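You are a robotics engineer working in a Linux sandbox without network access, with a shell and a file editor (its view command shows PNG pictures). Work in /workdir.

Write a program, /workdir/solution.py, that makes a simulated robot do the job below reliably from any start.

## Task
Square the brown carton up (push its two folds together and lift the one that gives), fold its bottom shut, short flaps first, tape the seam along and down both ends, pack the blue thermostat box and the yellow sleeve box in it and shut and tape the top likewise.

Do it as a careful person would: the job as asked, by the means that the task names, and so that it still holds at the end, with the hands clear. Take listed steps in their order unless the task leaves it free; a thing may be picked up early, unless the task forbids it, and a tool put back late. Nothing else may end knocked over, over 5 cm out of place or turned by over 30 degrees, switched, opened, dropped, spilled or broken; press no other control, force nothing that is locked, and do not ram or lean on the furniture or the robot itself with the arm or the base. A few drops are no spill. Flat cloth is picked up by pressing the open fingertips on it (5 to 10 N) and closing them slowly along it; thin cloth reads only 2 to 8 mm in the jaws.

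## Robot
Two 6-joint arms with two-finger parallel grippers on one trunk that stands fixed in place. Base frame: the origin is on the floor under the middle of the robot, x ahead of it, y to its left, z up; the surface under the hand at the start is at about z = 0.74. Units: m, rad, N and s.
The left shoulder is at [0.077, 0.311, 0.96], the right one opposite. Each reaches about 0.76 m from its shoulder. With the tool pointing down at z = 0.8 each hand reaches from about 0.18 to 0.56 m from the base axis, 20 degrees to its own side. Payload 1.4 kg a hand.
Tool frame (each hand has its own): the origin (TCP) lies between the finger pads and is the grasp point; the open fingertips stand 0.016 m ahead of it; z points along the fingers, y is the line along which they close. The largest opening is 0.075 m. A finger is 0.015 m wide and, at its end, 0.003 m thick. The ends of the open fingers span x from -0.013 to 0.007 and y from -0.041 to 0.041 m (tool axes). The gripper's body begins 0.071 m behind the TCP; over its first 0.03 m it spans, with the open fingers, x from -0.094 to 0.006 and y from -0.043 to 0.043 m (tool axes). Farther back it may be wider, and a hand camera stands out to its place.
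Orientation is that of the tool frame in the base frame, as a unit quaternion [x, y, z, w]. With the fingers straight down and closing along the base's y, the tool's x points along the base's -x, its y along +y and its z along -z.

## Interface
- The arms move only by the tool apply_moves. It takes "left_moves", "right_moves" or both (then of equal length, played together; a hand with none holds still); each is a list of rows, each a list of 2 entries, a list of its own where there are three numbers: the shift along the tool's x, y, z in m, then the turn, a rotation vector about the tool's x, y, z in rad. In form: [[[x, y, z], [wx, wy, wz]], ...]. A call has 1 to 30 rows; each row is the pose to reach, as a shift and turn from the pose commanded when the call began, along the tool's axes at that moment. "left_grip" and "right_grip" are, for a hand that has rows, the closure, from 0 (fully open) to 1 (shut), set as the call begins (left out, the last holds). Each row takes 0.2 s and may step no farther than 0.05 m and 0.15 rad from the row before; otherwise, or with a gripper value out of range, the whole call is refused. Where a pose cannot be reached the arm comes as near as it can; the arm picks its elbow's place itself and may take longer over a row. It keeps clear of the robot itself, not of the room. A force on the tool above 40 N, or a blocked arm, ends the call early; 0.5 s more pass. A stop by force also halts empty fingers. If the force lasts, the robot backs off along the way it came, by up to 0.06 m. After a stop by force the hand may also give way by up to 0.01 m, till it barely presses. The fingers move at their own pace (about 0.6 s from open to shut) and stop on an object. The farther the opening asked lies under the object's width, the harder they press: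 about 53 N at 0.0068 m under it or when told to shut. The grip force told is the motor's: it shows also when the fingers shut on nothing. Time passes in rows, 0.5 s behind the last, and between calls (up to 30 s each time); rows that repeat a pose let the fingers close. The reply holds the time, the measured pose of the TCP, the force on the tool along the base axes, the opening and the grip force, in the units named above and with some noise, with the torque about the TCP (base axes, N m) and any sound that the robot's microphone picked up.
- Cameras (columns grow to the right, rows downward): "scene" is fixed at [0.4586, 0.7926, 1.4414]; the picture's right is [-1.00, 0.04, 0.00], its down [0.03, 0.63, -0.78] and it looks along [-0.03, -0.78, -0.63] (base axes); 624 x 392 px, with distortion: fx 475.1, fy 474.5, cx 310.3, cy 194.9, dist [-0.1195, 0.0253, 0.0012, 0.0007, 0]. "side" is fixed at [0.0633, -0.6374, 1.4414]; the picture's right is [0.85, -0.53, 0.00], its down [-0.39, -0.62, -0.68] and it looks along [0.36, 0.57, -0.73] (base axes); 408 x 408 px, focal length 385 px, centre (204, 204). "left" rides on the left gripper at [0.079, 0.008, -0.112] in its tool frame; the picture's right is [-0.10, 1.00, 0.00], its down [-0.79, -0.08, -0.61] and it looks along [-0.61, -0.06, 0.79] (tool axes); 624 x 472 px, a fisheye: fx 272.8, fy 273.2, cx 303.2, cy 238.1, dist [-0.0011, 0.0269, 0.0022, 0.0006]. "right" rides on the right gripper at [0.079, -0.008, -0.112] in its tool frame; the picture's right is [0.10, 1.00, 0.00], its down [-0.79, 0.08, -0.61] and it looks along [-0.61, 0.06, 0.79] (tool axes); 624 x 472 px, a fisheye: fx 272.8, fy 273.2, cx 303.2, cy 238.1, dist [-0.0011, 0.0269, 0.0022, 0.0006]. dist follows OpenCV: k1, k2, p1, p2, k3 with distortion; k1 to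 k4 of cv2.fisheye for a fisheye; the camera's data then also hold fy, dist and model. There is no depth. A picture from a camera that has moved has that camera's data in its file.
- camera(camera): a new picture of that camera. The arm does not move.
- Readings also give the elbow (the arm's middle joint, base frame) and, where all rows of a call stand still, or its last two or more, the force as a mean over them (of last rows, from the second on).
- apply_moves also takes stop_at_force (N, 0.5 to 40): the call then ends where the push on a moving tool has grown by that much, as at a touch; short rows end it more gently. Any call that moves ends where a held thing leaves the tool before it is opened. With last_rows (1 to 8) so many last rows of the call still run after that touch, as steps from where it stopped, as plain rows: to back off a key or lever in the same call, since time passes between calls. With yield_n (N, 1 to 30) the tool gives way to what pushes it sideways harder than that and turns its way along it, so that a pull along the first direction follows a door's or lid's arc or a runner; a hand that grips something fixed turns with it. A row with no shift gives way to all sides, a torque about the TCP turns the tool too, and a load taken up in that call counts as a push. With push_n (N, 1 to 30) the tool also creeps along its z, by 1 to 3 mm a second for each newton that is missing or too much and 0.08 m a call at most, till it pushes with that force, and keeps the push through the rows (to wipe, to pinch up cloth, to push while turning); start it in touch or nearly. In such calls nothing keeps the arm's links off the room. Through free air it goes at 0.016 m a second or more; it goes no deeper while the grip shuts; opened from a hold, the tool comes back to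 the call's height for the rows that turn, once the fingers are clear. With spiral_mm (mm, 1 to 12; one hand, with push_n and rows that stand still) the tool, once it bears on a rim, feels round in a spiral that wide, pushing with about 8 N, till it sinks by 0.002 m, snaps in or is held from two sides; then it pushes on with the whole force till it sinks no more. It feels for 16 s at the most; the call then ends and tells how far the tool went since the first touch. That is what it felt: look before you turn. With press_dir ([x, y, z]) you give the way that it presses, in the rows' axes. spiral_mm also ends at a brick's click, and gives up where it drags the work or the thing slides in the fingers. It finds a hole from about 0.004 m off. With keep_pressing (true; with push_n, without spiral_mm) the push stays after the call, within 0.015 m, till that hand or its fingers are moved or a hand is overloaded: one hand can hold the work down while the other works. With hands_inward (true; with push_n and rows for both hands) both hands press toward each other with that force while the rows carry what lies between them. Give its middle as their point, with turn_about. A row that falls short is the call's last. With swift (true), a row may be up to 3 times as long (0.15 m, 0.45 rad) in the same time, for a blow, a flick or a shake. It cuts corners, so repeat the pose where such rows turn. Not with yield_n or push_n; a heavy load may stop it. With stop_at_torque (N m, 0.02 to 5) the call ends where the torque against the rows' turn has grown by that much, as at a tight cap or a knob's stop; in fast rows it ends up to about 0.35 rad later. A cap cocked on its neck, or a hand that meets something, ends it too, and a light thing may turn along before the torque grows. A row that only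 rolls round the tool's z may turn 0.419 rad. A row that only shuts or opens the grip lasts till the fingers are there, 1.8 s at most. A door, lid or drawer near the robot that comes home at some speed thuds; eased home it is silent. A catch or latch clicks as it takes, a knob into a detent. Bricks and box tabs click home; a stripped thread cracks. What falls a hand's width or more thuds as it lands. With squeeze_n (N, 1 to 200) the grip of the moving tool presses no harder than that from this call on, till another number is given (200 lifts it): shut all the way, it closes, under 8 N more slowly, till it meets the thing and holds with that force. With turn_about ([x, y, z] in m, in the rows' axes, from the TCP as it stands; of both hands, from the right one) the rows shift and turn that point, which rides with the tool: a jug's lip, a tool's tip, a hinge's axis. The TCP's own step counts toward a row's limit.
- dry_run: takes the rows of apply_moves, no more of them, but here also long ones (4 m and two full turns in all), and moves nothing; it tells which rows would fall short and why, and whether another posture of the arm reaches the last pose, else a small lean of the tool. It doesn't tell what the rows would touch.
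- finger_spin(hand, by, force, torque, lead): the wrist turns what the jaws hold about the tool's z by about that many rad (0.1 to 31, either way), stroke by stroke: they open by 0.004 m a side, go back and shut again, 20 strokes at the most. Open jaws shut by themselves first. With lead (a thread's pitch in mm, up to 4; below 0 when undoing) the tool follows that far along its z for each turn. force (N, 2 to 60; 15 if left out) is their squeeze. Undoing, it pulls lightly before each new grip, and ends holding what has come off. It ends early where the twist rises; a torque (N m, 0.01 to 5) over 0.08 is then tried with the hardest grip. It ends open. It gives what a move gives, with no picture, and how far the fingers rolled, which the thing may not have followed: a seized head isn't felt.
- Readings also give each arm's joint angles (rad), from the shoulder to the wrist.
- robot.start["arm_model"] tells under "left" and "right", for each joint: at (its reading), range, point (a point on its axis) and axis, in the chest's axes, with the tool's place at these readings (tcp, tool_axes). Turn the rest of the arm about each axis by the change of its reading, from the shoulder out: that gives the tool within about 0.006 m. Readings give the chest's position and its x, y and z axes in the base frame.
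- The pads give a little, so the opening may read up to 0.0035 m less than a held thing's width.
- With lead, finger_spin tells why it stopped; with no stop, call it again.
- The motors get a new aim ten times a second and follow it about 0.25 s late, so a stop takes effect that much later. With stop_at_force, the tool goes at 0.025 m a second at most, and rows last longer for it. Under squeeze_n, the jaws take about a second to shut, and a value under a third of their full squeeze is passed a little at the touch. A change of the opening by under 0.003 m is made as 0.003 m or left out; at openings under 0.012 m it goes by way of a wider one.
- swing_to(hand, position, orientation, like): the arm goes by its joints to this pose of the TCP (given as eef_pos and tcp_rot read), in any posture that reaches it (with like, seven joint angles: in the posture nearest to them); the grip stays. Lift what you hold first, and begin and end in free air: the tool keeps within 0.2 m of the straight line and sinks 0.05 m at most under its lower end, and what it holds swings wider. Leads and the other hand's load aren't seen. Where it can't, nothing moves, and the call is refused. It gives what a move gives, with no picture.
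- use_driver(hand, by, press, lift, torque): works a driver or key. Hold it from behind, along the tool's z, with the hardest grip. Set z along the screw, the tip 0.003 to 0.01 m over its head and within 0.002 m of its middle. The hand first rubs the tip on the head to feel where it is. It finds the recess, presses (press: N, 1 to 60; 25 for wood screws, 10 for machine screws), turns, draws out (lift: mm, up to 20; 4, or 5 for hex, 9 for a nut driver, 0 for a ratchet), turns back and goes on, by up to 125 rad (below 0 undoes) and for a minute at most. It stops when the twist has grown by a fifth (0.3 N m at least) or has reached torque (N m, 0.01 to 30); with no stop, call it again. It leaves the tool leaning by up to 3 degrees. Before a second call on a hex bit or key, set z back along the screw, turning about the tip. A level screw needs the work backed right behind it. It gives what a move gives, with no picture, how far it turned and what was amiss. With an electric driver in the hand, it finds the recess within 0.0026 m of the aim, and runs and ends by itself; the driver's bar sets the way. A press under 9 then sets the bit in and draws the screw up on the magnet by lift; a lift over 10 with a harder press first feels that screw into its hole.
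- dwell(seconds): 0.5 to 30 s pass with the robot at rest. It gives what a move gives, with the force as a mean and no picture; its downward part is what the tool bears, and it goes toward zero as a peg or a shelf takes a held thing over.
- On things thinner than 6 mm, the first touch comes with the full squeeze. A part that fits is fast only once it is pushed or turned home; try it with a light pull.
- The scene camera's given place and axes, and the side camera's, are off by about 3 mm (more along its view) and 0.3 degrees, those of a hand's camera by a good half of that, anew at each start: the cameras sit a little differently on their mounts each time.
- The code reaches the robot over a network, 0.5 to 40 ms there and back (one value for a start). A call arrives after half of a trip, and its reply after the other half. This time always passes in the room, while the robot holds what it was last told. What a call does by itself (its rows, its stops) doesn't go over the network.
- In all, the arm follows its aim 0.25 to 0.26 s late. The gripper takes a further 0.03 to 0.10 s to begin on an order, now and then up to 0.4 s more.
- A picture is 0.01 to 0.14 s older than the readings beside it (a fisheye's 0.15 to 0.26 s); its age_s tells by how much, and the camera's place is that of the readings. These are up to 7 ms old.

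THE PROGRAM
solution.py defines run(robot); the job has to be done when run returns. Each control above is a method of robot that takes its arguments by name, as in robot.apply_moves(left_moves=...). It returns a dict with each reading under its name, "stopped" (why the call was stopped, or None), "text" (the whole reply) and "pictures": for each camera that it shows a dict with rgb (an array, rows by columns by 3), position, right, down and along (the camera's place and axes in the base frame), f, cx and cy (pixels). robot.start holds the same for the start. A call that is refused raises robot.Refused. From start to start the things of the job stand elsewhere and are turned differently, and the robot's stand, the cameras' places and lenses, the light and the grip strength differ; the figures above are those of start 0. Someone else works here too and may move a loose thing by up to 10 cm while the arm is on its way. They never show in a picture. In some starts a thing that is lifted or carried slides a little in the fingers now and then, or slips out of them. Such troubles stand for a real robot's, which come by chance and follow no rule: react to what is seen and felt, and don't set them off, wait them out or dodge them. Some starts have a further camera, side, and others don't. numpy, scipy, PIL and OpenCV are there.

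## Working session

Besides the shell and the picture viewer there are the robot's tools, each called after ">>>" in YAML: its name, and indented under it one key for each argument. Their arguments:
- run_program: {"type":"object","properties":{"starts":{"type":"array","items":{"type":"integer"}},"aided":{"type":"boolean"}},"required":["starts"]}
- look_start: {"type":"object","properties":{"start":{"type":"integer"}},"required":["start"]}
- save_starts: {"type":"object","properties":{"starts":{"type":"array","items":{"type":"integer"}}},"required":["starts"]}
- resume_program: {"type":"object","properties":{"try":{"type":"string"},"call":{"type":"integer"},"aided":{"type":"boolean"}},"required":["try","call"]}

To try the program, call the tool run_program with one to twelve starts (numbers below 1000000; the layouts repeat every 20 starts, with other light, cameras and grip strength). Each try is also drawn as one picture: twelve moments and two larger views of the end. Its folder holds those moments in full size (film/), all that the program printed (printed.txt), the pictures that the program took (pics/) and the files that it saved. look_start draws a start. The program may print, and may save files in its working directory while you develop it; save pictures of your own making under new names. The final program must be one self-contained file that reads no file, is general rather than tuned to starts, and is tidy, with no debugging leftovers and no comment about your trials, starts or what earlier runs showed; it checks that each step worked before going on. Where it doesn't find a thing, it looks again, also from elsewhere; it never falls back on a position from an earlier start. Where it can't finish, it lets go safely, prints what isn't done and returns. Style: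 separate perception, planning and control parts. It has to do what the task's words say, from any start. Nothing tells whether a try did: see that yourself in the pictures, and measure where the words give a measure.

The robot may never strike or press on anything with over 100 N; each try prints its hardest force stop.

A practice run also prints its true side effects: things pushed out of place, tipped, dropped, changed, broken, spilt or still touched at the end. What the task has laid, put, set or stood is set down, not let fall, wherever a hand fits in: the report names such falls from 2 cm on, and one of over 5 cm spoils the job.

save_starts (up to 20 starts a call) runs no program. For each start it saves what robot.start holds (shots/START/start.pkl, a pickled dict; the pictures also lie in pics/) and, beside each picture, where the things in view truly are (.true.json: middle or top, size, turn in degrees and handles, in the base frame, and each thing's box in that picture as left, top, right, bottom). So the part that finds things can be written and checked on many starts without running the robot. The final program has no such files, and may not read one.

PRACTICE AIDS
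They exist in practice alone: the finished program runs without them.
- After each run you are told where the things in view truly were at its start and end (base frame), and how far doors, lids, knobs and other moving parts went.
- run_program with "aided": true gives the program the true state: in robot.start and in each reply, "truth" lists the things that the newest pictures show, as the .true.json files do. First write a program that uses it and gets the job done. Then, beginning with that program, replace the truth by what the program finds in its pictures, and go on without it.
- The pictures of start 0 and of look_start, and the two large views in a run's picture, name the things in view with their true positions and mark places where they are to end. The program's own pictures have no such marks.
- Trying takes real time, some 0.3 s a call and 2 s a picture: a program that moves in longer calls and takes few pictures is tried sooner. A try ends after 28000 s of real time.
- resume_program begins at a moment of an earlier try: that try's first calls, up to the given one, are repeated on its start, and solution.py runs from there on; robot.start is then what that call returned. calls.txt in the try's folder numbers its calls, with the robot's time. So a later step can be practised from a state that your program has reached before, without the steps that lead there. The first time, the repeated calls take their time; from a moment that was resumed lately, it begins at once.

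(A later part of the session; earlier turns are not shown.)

```bash
cd /workdir; cat src/e_control.py src/f_cell.py src/g_steps.py
```

```text
# ---------------------------------------------------------------------------------------------
# Control
# ---------------------------------------------------------------------------------------------

class Stopped(Trouble):
    """A move ended early."""


class Press(Pose):
    """A pose in which the hand exerts a force at a point."""

    def __init__(self, pose, force, point):
        super().__init__(pose.p, pose.R)
        self.loads = [(np.array(force, float), np.array(point, float))]


class Body:
    """Both arms. Poses that go in and out are true ones; 'aims' are what the robot is told, which
    allow for the arms' errors and for how far their soft joints yield to loads."""

    def __init__(self, robot):
        self.robot, self.arms = robot, dict(IDEAL)
        self._read(robot.start)
        self.aims = dict(self.readings)
        self.closure = {hand: 1 - self.opening[hand] / OPEN for hand in HANDS}
        self.carried = {hand: [] for hand in HANDS}
        self.adrift, self.heard = set(), ""

    def _read(self, reply):
        self.readings = {hand: Pose(reply[hand + "_eef_pos"],
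                                    Rotation.from_quat(reply[hand + "_tcp_rot"]).as_matrix())
                         for hand in HANDS}
        self.q = {hand: np.delete(reply[hand + "_joint angles"], 2) for hand in HANDS}
        self.opening = {hand: reply[hand + "_gripper_width"] for hand in HANDS}

    def pose(self, hand):
        return self.arms[hand].tool(self.q[hand])

    def spheres(self, hand):
        return self.arms[hand].spheres(self.q[hand], hand_spheres(self.opening[hand]))

    def aim(self, hand, pose):
        arm = self.arms[hand]
        q = arm.joints(pose)
        if arm.margin(q) < -0.03:
            log("reach", hand, pose.p, q) #dev
            raise Trouble(f"a pose is out of the {hand} arm's reach")
        loads = getattr(pose, "loads", []) + [(weight * Z, pose @ point)
                                              for weight, point in self.carried[hand]]
        if loads:
            q = q + arm.torques(q, loads) * (1 / MOTOR_STIFFNESS + arm.give)
        return IDEAL[hand].tool(np.clip(q, JOINT_LOW + 0.005, JOINT_HIGH - 0.005))

    def move(self, step=0.03, turn=7.0, rest=0, grip=None, options=None, **ways):
        """Moves one hand or both, in step with each other, through the poses given under their
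        names; each row is at most 'step' and 'turn' long. 'rest' rows let the arms settle."""
        ways = {hand: [self.aim(hand, pose) for pose in way] for hand, way in ways.items()}
        rows, last = {hand: [] for hand in ways}, {hand: self.aims[hand] for hand in ways}
        for k in range(max(map(len, ways.values()))):
            goals = {hand: way[min(k, len(way) - 1)] for hand, way in ways.items()}
            lengths = np.array([last[hand].apart(goals[hand]) for hand in ways]) / [step, turn]
            count = int(lengths.max()) + 1
            for hand in ways:
                rows[hand] += [last[hand].toward(goals[hand], (i + 1) / count) for i in range(count)]
            last = goals
        self._play({hand: rows[hand] + [last[hand]] * rest for hand in ways}, grip, options or {})

    def grip(self, hands, closure, squeeze=200, rows=4):
        """Sets the closure, from 0 (open) to 1 (shut), with the hands held still."""
        self._play({hand: [self.aims[hand]] * rows for hand in hands}, closure,
                   {"squeeze_n": squeeze})

    def touch(self, hand, pose, force=8):
        """Moves toward a pose until the hand meets something. Returns whether it did."""
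        try:
            self.move(options={"stop_at_force": force}, **{hand: [pose]})
        except Stopped:
            return True
        return False

    def _play(self, rows, closure, options):
        for first in range(0, len(next(iter(rows.values()))), 30):
            order = dict(options)
            for hand, poses in rows.items():
                steps = [self.aims[hand].inv() @ pose for pose in poses[first:first + 30]]
                order[hand + "_moves"] = [[s.p.tolist(), to_rotvec(s.R).tolist()] for s in steps]
                if closure is not None:
                    order[hand + "_grip"] = self.closure[hand] = float(closure)
            try:
                reply = self.robot.apply_moves(**order)
            except self.robot.Refused as refusal:
                raise Trouble(f"a move was refused: {refusal}") from refusal
            self._read(reply)
            self.heard += "".join(line for line in reply["text"].splitlines() if "heard" in line)
            self.aims.update({hand: poses[:first + 30][-1] for hand, poses in rows.items()})
            log_move(self, rows, reply) #dev
            if reply["stopped"] or "out of reach" in reply["text"]:
                self.aims.update({hand: self.readings[hand] for hand in rows})
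                self.adrift.update(rows)
                raise Stopped(f"a move stopped: {reply['stopped'] or 'out of reach'}")

    def follow(self, hand, knots, grip=None, rest=3):
        """Runs through a joint-space route in free air."""
        count = int(np.abs(np.diff(knots, axis=0)).max(axis=1).sum() / 0.1) + 2
        way = [self.arms[hand].tool(q) for q in sample_routes(knots[None], count)[0][1:]]
        self.move(step=0.045, turn=8.3, rest=rest, grip=grip, **{hand: way})
        if hand in self.adrift and not self.carried[hand]:
            self.aims[hand] = self.readings[hand]
            self.adrift.discard(hand)


def camera_pose(data):
    return Pose(data["position"], frame(data["along"], data["right"]))


class Eyes:
    """Takes pictures and knows where their cameras are."""

    def __init__(self, robot, body):
        self.robot, self.body = robot, body
        pictures = robot.start["pictures"]
        self.mounts = {hand: body.readings[hand].inv() @ camera_pose(pictures[hand])
                       for hand in HANDS}
        self.fixed = [name for name in pictures if name not in HANDS]

    def take(self, *names):
        return [self.develop(name, self.robot.camera(camera=name)["pictures"][name])
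                for name in names]

    def develop(self, name, data):
        body = self.body
        spheres = [np.concatenate(part)
                   for part in zip(*[body.spheres(hand) for hand in HANDS if hand != name])]
        if name not in HANDS:
            return Picture(name, data, camera_pose(data), (0.003, 0.3), spheres)
        arm, mount = body.arms[name], self.mounts[name]
        q = IDEAL[name].joints(camera_pose(data) @ mount.inv())
        doubt = (0.005, 3.0) if arm is IDEAL[name] else (0.002, 0.4)
        picture = Picture(name, data, arm.camera(q, mount), doubt, spheres)
        picture.hide_gripper(arm.tool(q), body.opening[name])
        picture.joints, picture.mount = q, mount
        return picture


PLACE = {"x": 0.02, "y": 0.02, "yaw": 8}
RESTS = {hand: Pose([0.27, 0.47 * SIDE[hand], 1.0], rz(35 * SIDE[hand]) @ DOWN) for hand in HANDS}


class Cell:
    """The robot and what it knows of the table: moves that keep clear, looks that keep track."""

    def __init__(self, robot):
        self.body = Body(robot)
        self.eyes = Eyes(robot, self.body)
        self.things = {}
        self.held = {hand: None for hand in HANDS}
        self.unknown = [Block(Pose([0.55, -0.2, TABLE]), [0.8, 1.4, 0.12])]

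    # Moving

    def obstacles(self, *ignored):
        return [block for name, thing in self.things.items() if name not in ignored
                for block in thing.solids()]

    def room(self, hand, ignored=(), opening=None, held=None, alone=False):
        body, held = self.body, held or self.held[hand]
        spheres = [hand_spheres(body.opening[hand] if opening is None else opening)]
        if held:
            spheres += [block.spheres() for block in held.but(origin=Pose()).solids()]
        return Room(body.arms[hand], np.vstack(spheres), self.unknown + self.obstacles(*ignored),
                    None if alone else self.bulk(OTHER[hand]))

    def rooms(self, *ignored, opening=0.0):
        """For planning: each arm's room without the other arm."""
        return {hand: self.room(hand, ignored, opening, alone=True) for hand in HANDS}

    def bulk(self, hand):
        room = self.room(hand, alone=True)
        return room.arm.spheres(self.body.q[hand], room.tool_spheres)

    def travel(self, hand, goal, grip=None):
        """Takes a hand to a pose, or to joint angles, by a clear way."""
        body = self.body
        q = body.arms[hand].joints(goal) if isinstance(goal, Pose) else goal
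        opening = None if grip is None else OPEN * (1 - grip)
        if Room(body.arms[hand], self.room(hand).tool_spheres, [],
                self.bulk(OTHER[hand])).gap(q, 0) < self.room(hand, alone=True).gap(q, 0).clip(max=0.012):
            self.rest(OTHER[hand])
        route = find_route(self.room(hand, opening=opening), body.q[hand], q)
        body.follow(hand, route, grip)

    def rest(self, *hands):
        for hand in hands:
            if self.body.pose(hand).apart(RESTS[hand])[0] > 0.02:
                q = self.body.arms[hand].joints(RESTS[hand])
                self.body.follow(hand, find_route(self.room(hand), self.body.q[hand], q))

    def view(self, hand, target, towards=None, **limits):
        """A picture of a point from the hand's camera, from near a place or else from close by."""
        mount = self.eyes.mounts[hand]
        q, places = viewpoints(self.room(hand), mount, np.array(target), **limits)
        cost = 0.03 * np.linalg.norm(q - self.body.q[hand], axis=1)
        if towards is not None:
            cost += np.linalg.norm(places - towards, axis=1)
        self.travel(hand, q[np.argmin(cost)])
        return self.eyes.take(hand)

    # Looking

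    def screen(self, pictures, name):
        """Tells the pictures what may hide the named thing."""
        screens = [block.grown(0.006) for block in self.obstacles(name)]
        for picture in pictures:
            picture.screens = screens

    def measure(self, thing, doubts, pictures, distance=0.14, turn=40):
        """Fits a thing from its last known place on, or else from wherever it is found near it.
        Returns nothing unless the pictures show it well."""
        self.screen(pictures, thing.name)
        fit = Fit(thing, doubts, pictures)
        if fit.quality < 0.8:
            second = Fit(search(thing, pictures, distance, turn)[0], doubts, pictures)
            fit = max(fit, second, key=lambda f: f.match.sum() * f.quality)
        log_fit(fit) #dev
        vague = max(fit.errors["x"], fit.errors["y"], 0.002 * fit.errors["yaw"]) > 0.004
        return None if vague or fit.quality < 0.55 else fit.thing

    def look(self, name, doubts=PLACE, hands=HANDS):
        """Brings a thing's place up to date; if need be, the hands go where they see it better."""
        thing = self.things[name]
        found = self.measure(thing, doubts, self.eyes.take("scene", *hands))
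        self.things[name] = found or self.seek(thing, doubts, hands)
        return self.things[name]

    def seek(self, thing, doubts, hands=HANDS, distance=0.14, turn=40):
        """Looks at a thing from several sides until it is found."""
        middle = np.mean([block.pose.p for block in thing.blocks()], axis=0)
        pictures = []
        for round_ in range(3):
            for hand in hands:
                if not self.held[hand]:
                    azimuth = SIDE[hand] * (100, 160, 60)[round_]
                    pictures += self.view(hand, middle, middle + 0.3 * heading(azimuth, -50), far=0.5)
            found = self.measure(thing, doubts, pictures + self.eyes.take(*self.eyes.fixed),
                                 distance * (1 + round_), min(turn * (1 + round_ / 2), 180))
            if found:
                return found
        raise Trouble(f"the {thing.name} is not to be seen")

    def approach(self, name, doubts, stances, grip):
        """Takes the hands to the poses that stances(thing) gives, and looks at the thing from
        there, over again until it is where it was expected."""
        for _ in range(4):
            expected = self.things[name]
            goals = stances(expected)
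            for hand, goal in goals.items():
                self.travel(hand, goal, grip)
            thing = self.look(name, doubts, tuple(goals))
            there = all(self.body.pose(hand).apart(goal)[0] < 0.02 for hand, goal in goals.items())
            if there and thing.moved_from(expected) < 0.02:
                return thing
        raise Trouble(f"the {name} does not stay in its place")


# ---------------------------------------------------------------------------------------------
# The job: getting ready
# ---------------------------------------------------------------------------------------------

BOXES = {"yellow sleeve box": "yellow", "blue thermostat box": "blue"}
FLAT = Carton(lying=True, wall=2.0)


def survey(cell):
    """Finds the carton and the leaflet from the fixed cameras, with the arms aside if need be."""
    for attempt in range(3):
        pictures = cell.eyes.take(*cell.eyes.fixed, *HANDS[:2 * attempt])
        carton, scores = search(FLAT, pictures, turn=60)
        if scores.max() > 0.7:
            break
        if attempt == 0:
            cell.rest(*HANDS)
        else:
            cell.travel("right", Pose([0.3, -0.3, 1.05], ry(-25) @ DOWN))
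    else:
        raise Trouble("the carton is not to be seen")
    cell.things["carton"] = carton
    find_leaflet(cell, pictures)


def find_leaflet(cell, pictures):
    cell.screen(pictures, "leaflet")
    leaflet, scores = search(Leaflet(), pictures, turn=45)
    if scores.max() > 0.55:
        cell.things["leaflet"] = leaflet
        log("leaflet", leaflet.x, leaflet.y, leaflet.yaw, scores) #dev


def calibrate(cell):
    """Learns how each arm truly stands, by looking at the flat carton in several postures."""
    body, eyes, doubts = cell.body, cell.eyes, PLACE
    for hand in ("right", "left"):
        cell.rest(OTHER[hand])
        pictures = eyes.take(*eyes.fixed)
        carton = cell.measure(cell.things["carton"], PLACE, pictures)
        if hand == "right" or (carton and carton.moved_from(cell.things["carton"]) > 0.015):
            cell.things["carton"], doubts = carton or cell.things["carton"], PLACE
        carton = cell.things["carton"]
        postures, _ = viewpoints(cell.room(hand), eyes.mounts[hand], carton.pose.p,
                                 far=0.45 if hand == "left" else 0.36, steepness=32)
        for q in spread_out(postures, body.q[hand], 5):
            cell.travel(hand, q)
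            pictures += eyes.take(hand)
            pictures[-1].doubt = (0.0012, 0.2)
        pictures += eyes.take("scene")
        cell.screen(pictures, "carton")
        fit = Calibration(hand, carton, doubts, pictures)
        log_fit(fit); log("cal", hand, fit.arm.offsets / DEG, (fit.arm.base - IDEAL[hand].base) * 1e3, fit.arm.mount_error * [1e3, 1e3, 1e3, 1, 1, 1]) #dev
        if fit.quality < 0.7 or (fit.match < 0.4 * fit.seen - 5).any():
            raise Trouble("the pictures of the carton do not agree")
        body.arms[hand], cell.things["carton"] = fit.arm, fit.thing
        doubts = {"x": 0.0005, "y": 0.0005, "yaw": 0.15}


def find_things(cell):
    """Finds the boxes and the tape gun. The calibrated cameras look where the fixed ones point."""
    cell.rest("right")
    pictures = cell.view("left", [0.46, 0.05, TABLE], [0.33, 0.15, 1.1], near=0.33, far=0.45)
    pictures += cell.view("right", [0.44, -0.6, TABLE], [0.33, -0.55, 1.05], near=0.3, far=0.42)
    pictures += cell.eyes.take(*cell.eyes.fixed)
    find_leaflet(cell, pictures)
    wanted = [(Box(name=name, colour=colour), 90) for name, colour in BOXES.items()]
    for thing, turn in wanted + [(Gun(), 180)]:
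        cell.screen(pictures, thing.name)
        thing = search(thing, pictures, turn=turn)[0]
        hand = "left" if thing.y > -0.2 else "right"
        cell.things[thing.name] = (cell.measure(thing, PLACE, pictures)
                                   or cell.seek(thing, PLACE, (hand,), 0.4, turn))
    cell.unknown = []


# Boxes

BOX_SQUEEZE = 12
IN_HAND = {"x": 0.012, "y": 0.002, "z": 0.008, "yaw": 2, "pitch": 10}
SLOTS = [(0.335, 0.205, 0), (0.5, 0.205, 0)]
HANDOVERS = list(product((0.42, 0.36), (0.0, -0.04), (0, 30, 60)))


def box_grasps(tilts=(0, -15, 15, -30, 30, -45), shifts=(0, -0.025, 0.025), leans=(0, -15, 15)):
    """Grasps across a box's width, the plainest first, as (turn, tilt, shift, lean)."""
    grasps = product((0, 180), tilts, shifts, leans)
    return sorted(grasps, key=lambda g: abs(g[1]) + 800 * abs(g[2]) + 5 * abs(g[3]))


def box_grasp(turn, tilt, shift, lean):
    """The tool's pose in the box's frame."""
    return Pose(R=rz(turn)) @ Pose([shift, 0, 0.027], rx(lean) @ ry(tilt) @ DOWN)


def pick_box(cell, hand, name, plan):
    """Grasps and lifts a box. plan(box) gives the grasp, which is returned."""
    body, chosen = cell.body, []

    def stances(box):
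        chosen.append(plan(box))
        return {hand: (box.base @ box_grasp(*chosen[-1])).backed(0.03).raised(0.04)}

    box, grasp = cell.approach(name, PLACE, stances, grip=0), chosen[-1]
    pose = box.base @ box_grasp(*grasp)
    body.move(step=0.02, rest=2, **{hand: [pose.backed(0.03).raised(0.01), pose]})
    body.grip([hand], 1, BOX_SQUEEZE, rows=7)
    if abs(body.opening[hand] - BOX_SIZE[1]) > 0.008:
        body.grip([hand], 0)
        body.move(**{hand: [pose.raised(0.08)]})
        raise Trouble(f"the {name} is not between the fingers")
    cell.held[hand] = cell.things.pop(name).but(origin=Pose()).at(box_grasp(*grasp[:3], 0).inv())
    body.carried[hand] = [(2.0, cell.held[hand].base.p)]
    body.move(step=0.015, rest=2, **{hand: [pose.raised(0.07)]})
    return grasp


def feel_and_look(cell, hand, doubts):
    """Checks that the hand still holds its thing, and measures how it sits in the fingers."""
    held, (picture,) = cell.held[hand], cell.eyes.take(hand)
    if cell.body.opening[hand] < 0.012:
        raise Trouble(f"the {held.name} has slipped out of the fingers")
    tool = cell.body.arms[hand].tool(picture.joints)
    picture.doubt = (0.001, 0.15)
    fit = Fit(held.but(origin=tool), doubts, [picture], (40, 24, 12, 6, 4))
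    log_fit(fit) #dev
    if fit.quality > 0.5:
        cell.held[hand] = fit.thing.but(origin=Pose())
    return cell.held[hand]


def let_go(cell, hand, closure=0.0):
    """Opens the hand; its thing is then taken to stand where it is."""
    body, held = cell.body, cell.held[hand]
    thing = held.but(origin=Thing.origin).at(body.pose(hand) @ held.base)
    cell.things[held.name] = thing.but(z=0.0, pitch=0.0, roll=0.0)
    cell.held[hand], body.carried[hand] = None, []
    body.grip([hand], closure)


def put_box(cell, hand, place):
    """Sets the box in the hand down with its base at a pose."""
    body = cell.body
    cell.travel(hand, place.raised(0.06) @ cell.held[hand].base.inv())
    pose = place.raised(0.001) @ feel_and_look(cell, hand, IN_HAND).base.inv()
    body.move(step=0.015, rest=2, **{hand: [pose.raised(0.03), pose]})
    let_go(cell, hand)
    body.move(rest=2, **{hand: [pose.backed(0.03).raised(0.01), pose.backed(0.03).raised(0.05)]})


def plan_box_move(cell, hand, box, spots):
    """A grasp and a place, at one of the spots (x, y, yaw), with which this hand can move it."""
    rooms = cell.rooms(box.name, opening=OPEN)
    spots = sorted(spots, key=lambda spot: abs(spot[0] - box.x) > 0.09)
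    places = [on_table(x, y, yaw + turn) for x, y, yaw in spots for turn in (0, 180)]
    others = cell.obstacles(box.name)
    clear = [place for place in places if not any(
        block.distance(box.at(place).solids()[0].spheres()[:, :3]).min() < 0.03 for block in others)]

    def rate(place, grasp):
        pose = place @ box_grasp(*grasp)
        return ease(rooms, {hand: [pose, pose.backed(0.03).raised(0.05)]})

    def best_place(grasp):
        ratings = [min(rate(place, grasp[:3] + (0,)), 0.015) for place in clear]
        return max(ratings, default=-1), ratings

    def rate_grasp(grasp):
        rating = rate(box.base, grasp)
        return min(rating, best_place(grasp)[0]) if rating > 0 else rating

    grasp = choose(box_grasps(), rate_grasp, f"move the {box.name}", 0.015, 0.004)
    return grasp, clear[np.argmax(best_place(grasp)[1])]


def move_box(cell, hand, name, spots):
    plans = []

    def plan(box):
        plans.append(plan_box_move(cell, hand, box, spots))
        return plans[-1][0]

    pick_box(cell, hand, name, plan)
    put_box(cell, hand, plans[-1][1])
    cell.look(name, hands=(hand,))


def can_move_box(cell, hand, name, spots):
    try:
        return bool(plan_box_move(cell, hand, cell.things[name], spots))
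    except Trouble:
        return False


def in_slot(box):
    return abs(wrap(box.yaw, 180)) < 12 and any(np.hypot(box.x - x, box.y - y) < 0.02
                                                for x, y, _ in SLOTS)


def clear_the_table(cell):
    """Lines the boxes up on the left, out of the way. The right hand passes on a far one."""
    for _ in range(6):
        waiting = sorted((name for name in BOXES if not in_slot(cell.things[name])),
                         key=lambda name: -cell.things[name].y)
        if not waiting:
            return
        ready = [name for name in waiting if can_move_box(cell, "left", name, SLOTS)]
        if ready:
            move_box(cell, "left", ready[0], SLOTS)
        else:
            move_box(cell, "right", waiting[-1], HANDOVERS)
            cell.rest("right")
    raise Trouble("the boxes do not stay where they are put")
```

```bash
cd /workdir; cat src/h_carton.py src/y_run.py src/z_dev.py; cat dev/build.sh dev/mock3.py dev/lg dev/sp dev/sol.py
```

```text
# ---------------------------------------------------------------------------------------------
# The job: the carton
# ---------------------------------------------------------------------------------------------

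def tip_at(point, R):
    """The tool's pose with its fingertips at a point."""
    return Pose(point - R @ FINGERTIP, R)


def pressing(point, R, force):
    return Press(tip_at(point, R), force, point)


def drawn_back(cell, carton, gap=0.015):
    """The carton, as much nearer to the robot as it needs to be to keep off the leaflet."""
    if "leaflet" not in cell.things:
        return carton
    corners = cell.things["leaflet"].board.inv() @ carton.hull().corners()
    return carton.but(x=carton.x - max(0, (corners[:, 0].max() + gap) / cos(28)))


def slide_into_place(cell):
    """Drags the flat carton, with a fingertip of each hand, to where it can be worked on."""
    body = cell.body
    goal = max((drawn_back(cell, FLAT.but(x=0.42, y=-0.145, yaw=yaw)) for yaw in (-15, -8, 0)),
               key=lambda carton: carton.x - 0.001 * carton.yaw)

    def stages(carton, hand, style, force=0):
        azimuth, dip, x = style
        spot = [x, 0.13 * SIDE[hand], 0.009]
        R = frame(heading(azimuth, dip), -X)
        return [pressing(carton.base.toward(goal.base, share) @ spot, R, -force * Z)
                for share in np.linspace(0, 1, 5)]

    def styles(carton):
        rooms = cell.rooms("carton")
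        left = choose(product((-60, -80), (60, 50, 40), (0, -0.03, 0.03, 0.07)),
                      lambda style: ease(rooms, {"left": stages(carton, "left", style)}),
                      "slide the carton", 0.025)
        right = choose(product((30, 90, 140), (75, 60), (0, 0.03, 0.06)),
                       lambda style: ease(rooms, {"left": stages(carton, "left", left),
                                                  "right": stages(carton, "right", style)}),
                       "slide the carton", 0.022)
        return {"left": left, "right": right}

    def ways(carton, force):
        return {hand: stages(carton, hand, style, force) for hand, style in styles(carton).items()}

    for _ in range(3):
        if cell.things["carton"].moved_from(goal) < 0.02:
            return
        carton = cell.approach("carton", PLACE, lambda c: {
            hand: way[0].raised(0.05) for hand, way in ways(c, 0).items()}, grip=1)
        light, firm = ways(carton, 0), ways(carton, 7)
        body.move(step=0.012, rest=2, **{hand: [light[hand][0], firm[hand][0]] for hand in HANDS})
        body.move(step=0.012, rest=2, **firm)
        body.move(rest=3, **{hand: [light[hand][-1].raised(0.06)] for hand in HANDS})
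        cell.things["carton"] = goal
        cell.look("carton")
    if cell.things["carton"].moved_from(goal) > 0.04:
        raise Trouble("the flat carton does not slide")


OPENED = {**PLACE, "wall": 12}


def square_up(cell):
    """Pushes the two folds together: the left fingertip holds one, the right lifts the other."""
    body = cell.body

    def frames(carton):
        front = carton.base @ Pose(Y * WIDTH * cos(carton.wall) / 2)
        return front, front.R @ frame(heading(-80, 35), -X), front.R @ frame([0, 0.45, -1], heading(120))

    def stop(carton, out, force=0.0):
        front, R, _ = frames(carton)
        return pressing(front @ [0, LENGTH / 2 + out, 0.001], R, -force * Z)

    def lift(carton, angle, out=0.0, force=0.0):
        front, _, R = frames(carton)
        spot = [0, -0.11 - 0.148 * cos(angle) - out, 0.001 + 0.144 * sin(angle)]
        return pressing(front @ spot, R, -force * Z)

    flat = cell.approach("carton", PLACE, lambda c: {
        "left": stop(c, 0.025).raised(0.04), "right": lift(c, 0, 0.025).raised(0.04)}, grip=1)
    body.move(step=0.012, left=[stop(flat, 0.02, 2.5)], right=[lift(flat, 0, 0.02, 2.5)], rest=1)
    body.move(step=0.005, left=[stop(flat, 0, 2.5)], right=[lift(flat, 0, 0.002, 1.5)])
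    body.move(step=0.02, right=[lift(flat, angle) for angle in range(5, 126, 5)], rest=3)
    body.move(step=0.02, right=[lift(flat, angle) for angle in range(120, 44, -5)])
    body.move(left=[stop(flat, 0.05).raised(0.02), stop(flat, 0.1).raised(0.08)],
              right=[lift(flat, 45, 0.04), lift(flat, 45, 0.08).raised(0.1)], rest=2)
    front = frames(flat)[0]
    cell.things["carton"] = flat.but(wall=62.0).at(front @ Pose(-Y * WIDTH * cos(62) / 2))
    if cell.look("carton", OPENED).wall < 40:
        raise Trouble("the carton has not opened")


def tipping(carton, goal, grasp):
    """The right hand's poses, on the upper flap, that stand the lying carton up as the goal."""
    first_bend, skew, along, side = grasp
    below = FLAP if carton.under < 45 else CARD / 2
    edge = np.array([-WIDTH * sin(carton.wall) / 2 - CARD, 0, -HEIGHT / 2 - below])
    hinge = carton.pose.inv() @ carton.hinge("far")
    hand = Pose([0, along, 0.06], rx(skew) @ frame(-Z, side * Y))
    poses = []
    for angle, bend in ((0, first_bend), (20, first_bend - 17), (45, 0), (60, 0), (75, -3), (90, -5)):
        share = min(angle / 60, 1)
        R = rz(carton.yaw + share * (goal.yaw - carton.yaw)) @ ry(angle - 90)
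        foot = (1 - share) * (carton.pose @ edge) + share * (goal.pose @ edge)
        poses.append(Pose(foot - R @ edge, R) @ hinge @ Pose(R=ry(bend)) @ hand)
    return poses


def stand_up(cell, places, doubts):
    """Takes the lying carton by its upper flap and stands it on its far end. The hand holds on."""
    body, plans = cell.body, []

    def ways(carton, grasp, place):
        goal = carton.but(lying=False, x=place[0], y=place[1], yaw=0.0)
        poses = tipping(carton, goal, grasp)
        low = poses[0].raised(0.012 - 0.06 * sin(grasp[0]))
        return goal, [low.shifted(-0.04 * carton.base.R[:, 0]), low] + poses

    def rate(carton, place, grasp):
        way = ways(carton, grasp, place)[1]
        return min(ease(cell.rooms("carton", opening=OPEN), {"right": way[:3]}),
                   ease(cell.rooms("carton"), {"right": way[3:]}))

    def stances(carton):
        options = product(places, product((32, 45, 55), (30, 15, 0, 45), (0.035, 0), (-1, 1)))
        plans.append(choose(options, lambda o: rate(carton, *o), "stand the carton up", 0.026))
        log("tip plan", plans[-1]) #dev
        return {"right": ways(carton, plans[-1][1], plans[-1][0])[1][0]}

    carton = cell.approach("carton", doubts, stances, grip=0)
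    goal, way = ways(carton, plans[-1][1], plans[-1][0])
    body.move(step=0.01, right=way[:3])
    body.grip(["right"], 1, rows=5)
    body.move(step=0.012, turn=2.5, right=way[3:], rest=3)
    cell.things["carton"] = goal


STANDING = {**PLACE, "wall": 10, "sway": 3, "near": 8, "left": 8, "far": 8, "right": 8}


def tip_bottom_up(cell):
    stand_up(cell, [(0.37, -0.07), (0.36, -0.11)], OPENED)
    cell.look("carton", STANDING)


STEPS = [survey, calibrate, find_things, clear_the_table, slide_into_place, square_up, tip_bottom_up]


def run(robot):
    cell = Cell(robot)
    for step in STEPS:
        step(cell)


# ---- development harness
import pickle as _pk, time as _time, traceback as _tb, os as _os
np.set_printoptions(precision=3, suppress=True, linewidth=170, legacy='1.25')
_LOG = open('log.txt', 'w'); _D = dict(k=0, truth={}, fresh=set(), t0=_time.time(), nfit=0, clock=0)
def log(*a): print(*[round(x, 3) if isinstance(x, float) else x for x in a], file=_LOG, flush=True)
class _Robot:
    def __init__(s, r): s._r = r; s.Refused = r.Refused; s.start = r.start; _note(r.start)
    def __getattr__(s, name):
        def call(**a):
            _D['k'] += 1; r = getattr(s._r, name)(**a)
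            if name != 'camera': _D['fresh'] = set(); _D['clock'] = r.get('clock', 0)
            else: r['pictures'][a['camera']]['call'] = _D['k']
            _note(r); return r
        return call
def _note(r):
    for t in r.get('truth') or []:
        n = t['name'].replace('brown carton ', ''); _D['truth'][n] = t; _D['fresh'].add(n)
def log_move(body, rows, r):
    o = f" [{_D['k']}] t={r.get('clock', 0):.0f}"
    for h in rows:
        a, m = body.aims[h], body.readings[h]
        o += f" {h[0]} {body.pose(h).p} e{np.round((m.p - a.p) * 1e3)} {a.apart(m)[1]:.1f}d F{np.round(r[h + '_wrist_force'])} w{body.opening[h]:.3f}"
    log(o)
    extra = [l for l in r['text'].split('\n') if l and not l.startswith(('clock', 'left_', 'right_', 'chest', 'left joints', 'right joints'))]
    if extra: log('   TEXT', str(extra)[:200])
def _true(thing):
    T, F = _D['truth'], _D['fresh']
    if thing.name != 'carton':
        n = 'red tape gun' if thing.name == 'tape gun' else thing.name
        if n not in F: return ''
        t = T[n]; c = thing.base @ (Z * t['size'][2] / 2); o = f"err {np.round((c - t['centre']) * 1e3)} yaw {wrap(thing.base.yaw - t['yaw'], 180):.1f} tilt {t['tilt']}"
        if 'handles' in t: o += f" handle {np.round((thing.base @ [-.0933, -.017, .029] - t['handles'][0]) * 1e3)}"
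        return o
    W = {k: w.p for k, (_, w) in thing.walls().items()}; o = ''
    for n in ('brown carton', 'back wall', 'left wall', 'right wall'):
        if n in F:
            c = np.array(T[n]['centre']); k = min(W, key=lambda k: np.linalg.norm(W[k] - c)); o += f" {k[0]}{np.round((W[k] - c) * 1e3).astype(int)}"
    return o + ' | ' + ' '.join('%s=%.0f' % (''.join(w[0] for w in k.split()), T[k]['now']) for k in sorted(F) if 'now' in T[k] and (abs(T[k]['now']) > 4 and k not in ('back wall', 'right wall')))
def log_fit(fit):
    t = fit.thing; _D['nfit'] += 1
    log(f"# [{_D['k']}] fit{_D['nfit']} {t.name[:6]} q={fit.quality:.2f}", ' '.join(f"{p.name[:2]}{m}/{s}" for p, m, s in zip(fit.pictures, fit.match, fit.seen)),
        ' '.join(f"{k}={getattr(t, k):.3f}" if k in 'xyz' else f"{k}={getattr(t, k):.0f}" for k in fit.names), f"sd{max(fit.errors.get('x', 0), fit.errors.get('y', 0)) * 1e3:.1f}", _true(t))
    pics = [dict(name=p.name, data={k: v for k, v in p.data.items() if k != 'rgb'}, camera=p.camera, doubt=p.doubt, spheres=p.spheres, screens=p.screens, usable=np.packbits(p.usable > .5)) for p in fit.pictures]
    _dump(dict(thing=t, guess=fit.guess, doubts=dict(zip(fit.names, fit.scale)), pics=pics, cameras=fit.cameras, truth={k: _D['truth'][k] for k in _D['fresh']}), 'fit%d.pkl' % _D['nfit'])
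class _P(_pk.Pickler):
    def persistent_id(s, o):
        if isinstance(o, _Robot): return 'robot'
        if isinstance(o, type) and globals().get(o.__name__) is o and o.__module__ == Pose.__module__: return o.__name__
        if o is IDEAL['left']: return 'left'
        if o is IDEAL['right']: return 'right'
class _U(_pk.Unpickler):
    def persistent_load(s, n): return _D.get('robot') if n == 'robot' else IDEAL[n] if n in IDEAL else globals()[n]
def _dump(o, f):
    with open(f, 'wb') as h: _P(h).dump(o)
def run(robot):
    robot = _D['robot'] = _Robot(robot); first = 0
    if RESUME:
        cell, _D['k'], _D['truth'] = _U(open('/workdir/runs/%s/step%d.pkl' % RESUME, 'rb')).load(); first = RESUME[1]
    else: cell = Cell(robot)
    for i, step in enumerate(STEPS + [None]):
        if i < first: continue
        _dump((cell, _D['k'], _D['truth']), 'step%d.pkl' % i)
        log(f"== step {i} {getattr(step, '__name__', 'end')} at call {_D['k']} t={_D['clock']:.0f} real={_time.time() - _D['t0']:.0f}")
        if step is None or i == LAST: break
        try: do_step(cell, step) if 'do_step' in globals() else step(cell)
        except Exception as e:
            log('!!', repr(e), '' if isinstance(e, Trouble) else _tb.format_exc()); print('failed in', step.__name__, repr(e)[:100]); break
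    if 'mock' not in _os.getcwd():
        for c in ('scene', 'left', 'right'): robot.camera(camera=c)
#!/bin/bash
# build.sh [last step or -] [run dir, step]  -> development build
cd /workdir; L=${1:--}; [ "$L" = - ] && L=None
( cat src/[a-z]_*.py; echo "LAST=$L"; if [ -n "$2" ]; then echo "RESUME=('$2',$3)"; grep "== step $3 " runs/$2/log.txt >&2; else echo "RESUME=None"; fi ) > solution.py
"""offline check of planning: perfect arms, perfect sight.  mock3.py STARTS"""
import sys,pickle,numpy as np,os,json,time
from scipy.spatial.transform import Rotation as Rot
L=json.load(open('/workdir/dev/layouts.json')); src=open('/workdir/solution.py').read()
def one(a):
    d=f'/tmp/mock/{a}'; os.system(f'rm -rf {d}'); os.makedirs(d); os.chdir(d)
    ns={}; exec(compile(src,'/workdir/solution.py','exec'),ns); ns['RESUME']=None; Pose=ns['Pose']; lay=L[str(a)]; cellbox=[]; low={}
    class M:
        class Refused(Exception): pass
        def __init__(s):
            s.start=pickle.load(open(f'/workdir/shots/{a}/start.pkl','rb')); s.cur={k:v for k,v in s.start.items() if k!='pictures'}; s.cur.update(text='heard: rip snap',stopped=None)
        def apply_moves(s,**k):
            Q={}
            for h in('left','right'):
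                Q[h]=np.delete(s.cur[h+'_joint angles'],2)[None]
                if h+'_moves' in k:
                    P=Pose(s.cur[h+'_eef_pos'],Rot.from_quat(s.cur[h+'_tcp_rot']).as_matrix()); W=[P@Pose(d,Rot.from_rotvec(w).as_matrix()) for d,w in k[h+'_moves']]
                    for u,v in zip([P]+W,W):
                        dd,aa=u.apart(v); assert dd<.05 and aa<8.59,('row',dd,aa)
                    Q[h]=np.array([ns['IDEAL'][h].joints(x) for x in W]); q=Q[h][-1]; P=W[-1]; m=ns['joint_margin'](Q[h]).min(); low['margin']=min(low.get('margin',(9,)),(round(m,2),ns['_D']['k']))
                    s.cur[h+'_eef_pos']=list(P.p); s.cur[h+'_tcp_rot']=Rot.from_matrix(P.R).as_quat().tolist(); s.cur[h+'_joint angles']=[q[0],q[1],0,*q[2:]]
                    if h+'_grip' in k:
                        w=.075*(1-k[h+'_grip'])
                        if w<.01 and cellbox:
                            c=cellbox[0]
                            if c.held[h]: w=s.cur[h+'_gripper_width']
                            elif s.cur[h+'_gripper_width']>.02:
                                for n,t in c.things.items():
                                    if min(b.distance(P.p) for b in t.solids())<.003: w=max(w,.054 if 'box' in n else .022 if 'gun' in n else .003)
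                        s.cur[h+'_gripper_width']=w
                    s.cur['clock']+=.2*len(W)*(h=='left' or 'left_moves' not in k)
            if cellbox:
                c=cellbox[0]; S={}
                for h in Q:
                    r=c.room(h,[n for n in c.things if n!='leaflet'],alone=True); r.blocks=c.things['leaflet'].solids() if 'leaflet' in c.things else []
                    low['fixed']=min(low.get('fixed',(9,)),(round(r.gap(Q[h],0).min(),3),ns['_D']['k'],h)); S[h]=r.arm.spheres(Q[h],r.tool_spheres)
                (A,ra),(B,rb)=S.values(); low['arms']=min(low.get('arms',(9,)),(round((np.linalg.norm(A[:,:,None]-B[:,None],axis=-1)-ra[:,None]-rb).min(),3),ns['_D']['k']))
            s.cur['clock']+=.5; return dict(s.cur)
        def camera(s,camera): return dict(pictures={camera:{}})
        def dwell(s,seconds): return dict(s.cur)
    def put(cell,n,t): x,y,yaw=lay[n]; cell.things[n]=t.but(x=x,y=y,yaw=yaw)
    def survey(cell): cellbox.append(cell); put(cell,'carton',ns['FLAT']); put(cell,'leaflet',ns['Leaflet']())
    def calibrate(cell):
        if os.environ.get('CAL'):
          for h in ('right','left'):
            cell.rest(ns['OTHER'][h]); P,_=ns['viewpoints'](cell.room(h),cell.eyes.mounts[h],cell.things['carton'].pose.p,far=.45 if h=='left' else .36,steepness=32); ns['log']('views',len(P))
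            for q in ns['spread_out'](P,cell.body.q[h],5): cell.travel(h,q)
    def find_things(cell):
        put(cell,'tape gun',ns['Gun']()); cell.unknown=[]
        for n,c in ns['BOXES'].items(): put(cell,n,ns['Box'](name=n,colour=c))
    ns['STEPS'][:3]=[survey,calibrate,find_things]; C=ns['Cell']
    C.look=lambda s,name,*a,**k: s.things[name]; C.measure=lambda s,t,*a,**k: t; C.seek=C.measure; ns['Eyes'].take=lambda s,*n:[]
    ns['feel_and_look']=lambda cell,h,*a,**k: cell.held[h]
    if os.path.exists('/workdir/dev/mock_extra.py'): exec(open('/workdir/dev/mock_extra.py').read(),ns)
    t=time.time(); ns['run'](M()); print('start',a,ns['_D']['k'],'calls',round(ns['_D']['clock']),'s robot',round(time.time()-t),'s cpu',low,flush=True)
if __name__=='__main__':
    import multiprocessing as mp
    A=sys.argv[1:] if sys.argv[1]!='all' else range(20)
    with mp.Pool(2,maxtasksperchild=1) as p: p.map(one,A,1)
#!/bin/bash
# lg RUNDIR [from step] [regex]
sed -n "/== step ${2:-0} /,\$p" /workdir/runs/$1/log.txt | grep -E "${3:-.}" | cut -c1-${W:-190}
#!/bin/bash
rm -f /workdir/v/a.png; ( echo "exec(open('/workdir/dev/sol.py').read())"; cat ) > /tmp/s2.py; OMP_NUM_THREADS=1 python3 /tmp/s2.py "$@"
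# loads the built solution for offline use:  exec(open('/workdir/dev/sol.py').read())
import os,pickle,glob,json,time
os.makedirs('/tmp/w',exist_ok=True); os.chdir('/tmp/w')
exec(compile(open('/workdir/solution.py').read(),'/workdir/solution.py','exec'))
_s=open('/workdir/dev/lib.py').read(); exec(_s[_s.index('def rq('):])
def log(*a): print(*a)
def load(f): return _U(open(f,'rb')).load()
def load_fit(run,n):
    d=load(f'/workdir/runs/{run}/fit{n}.pkl'); P=[]
    for m in d['pics']:
        k=m['data'].get('call',0); f=glob.glob(f"/workdir/runs/*_start{run.split('start')[1]}/pics/{k:03d}_{m['name']}.png"); f=[x for x in sorted(f) if x.split('/')[3]<=run][-1]
        p=Picture(m['name'],dict(m['data'],rgb=cv2.imread(f)[:,:,::-1]),m['camera'],m['doubt'],m['spheres']); p.screens=m['screens']; p.usable=np.unpackbits(m['usable'])[:p.usable.size].reshape(p.usable.shape).astype(np.float32); P.append(p)
    d['P']=P; return d
def show_fits(items,cols=3,scale=.8,only=None):
    ims=[]
    for run,n in items:
        d=load_fit(run,n)
        ims+=[label(draw(p,d['thing'].blocks(),c,scale,mask=False),f"{run[:3]}/{run.split('start')[1]} fit{n} {p.name}") for p,c in zip(d['P'],d['cameras']) if not only or p.name in only]
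    sheet(ims,cols)
```

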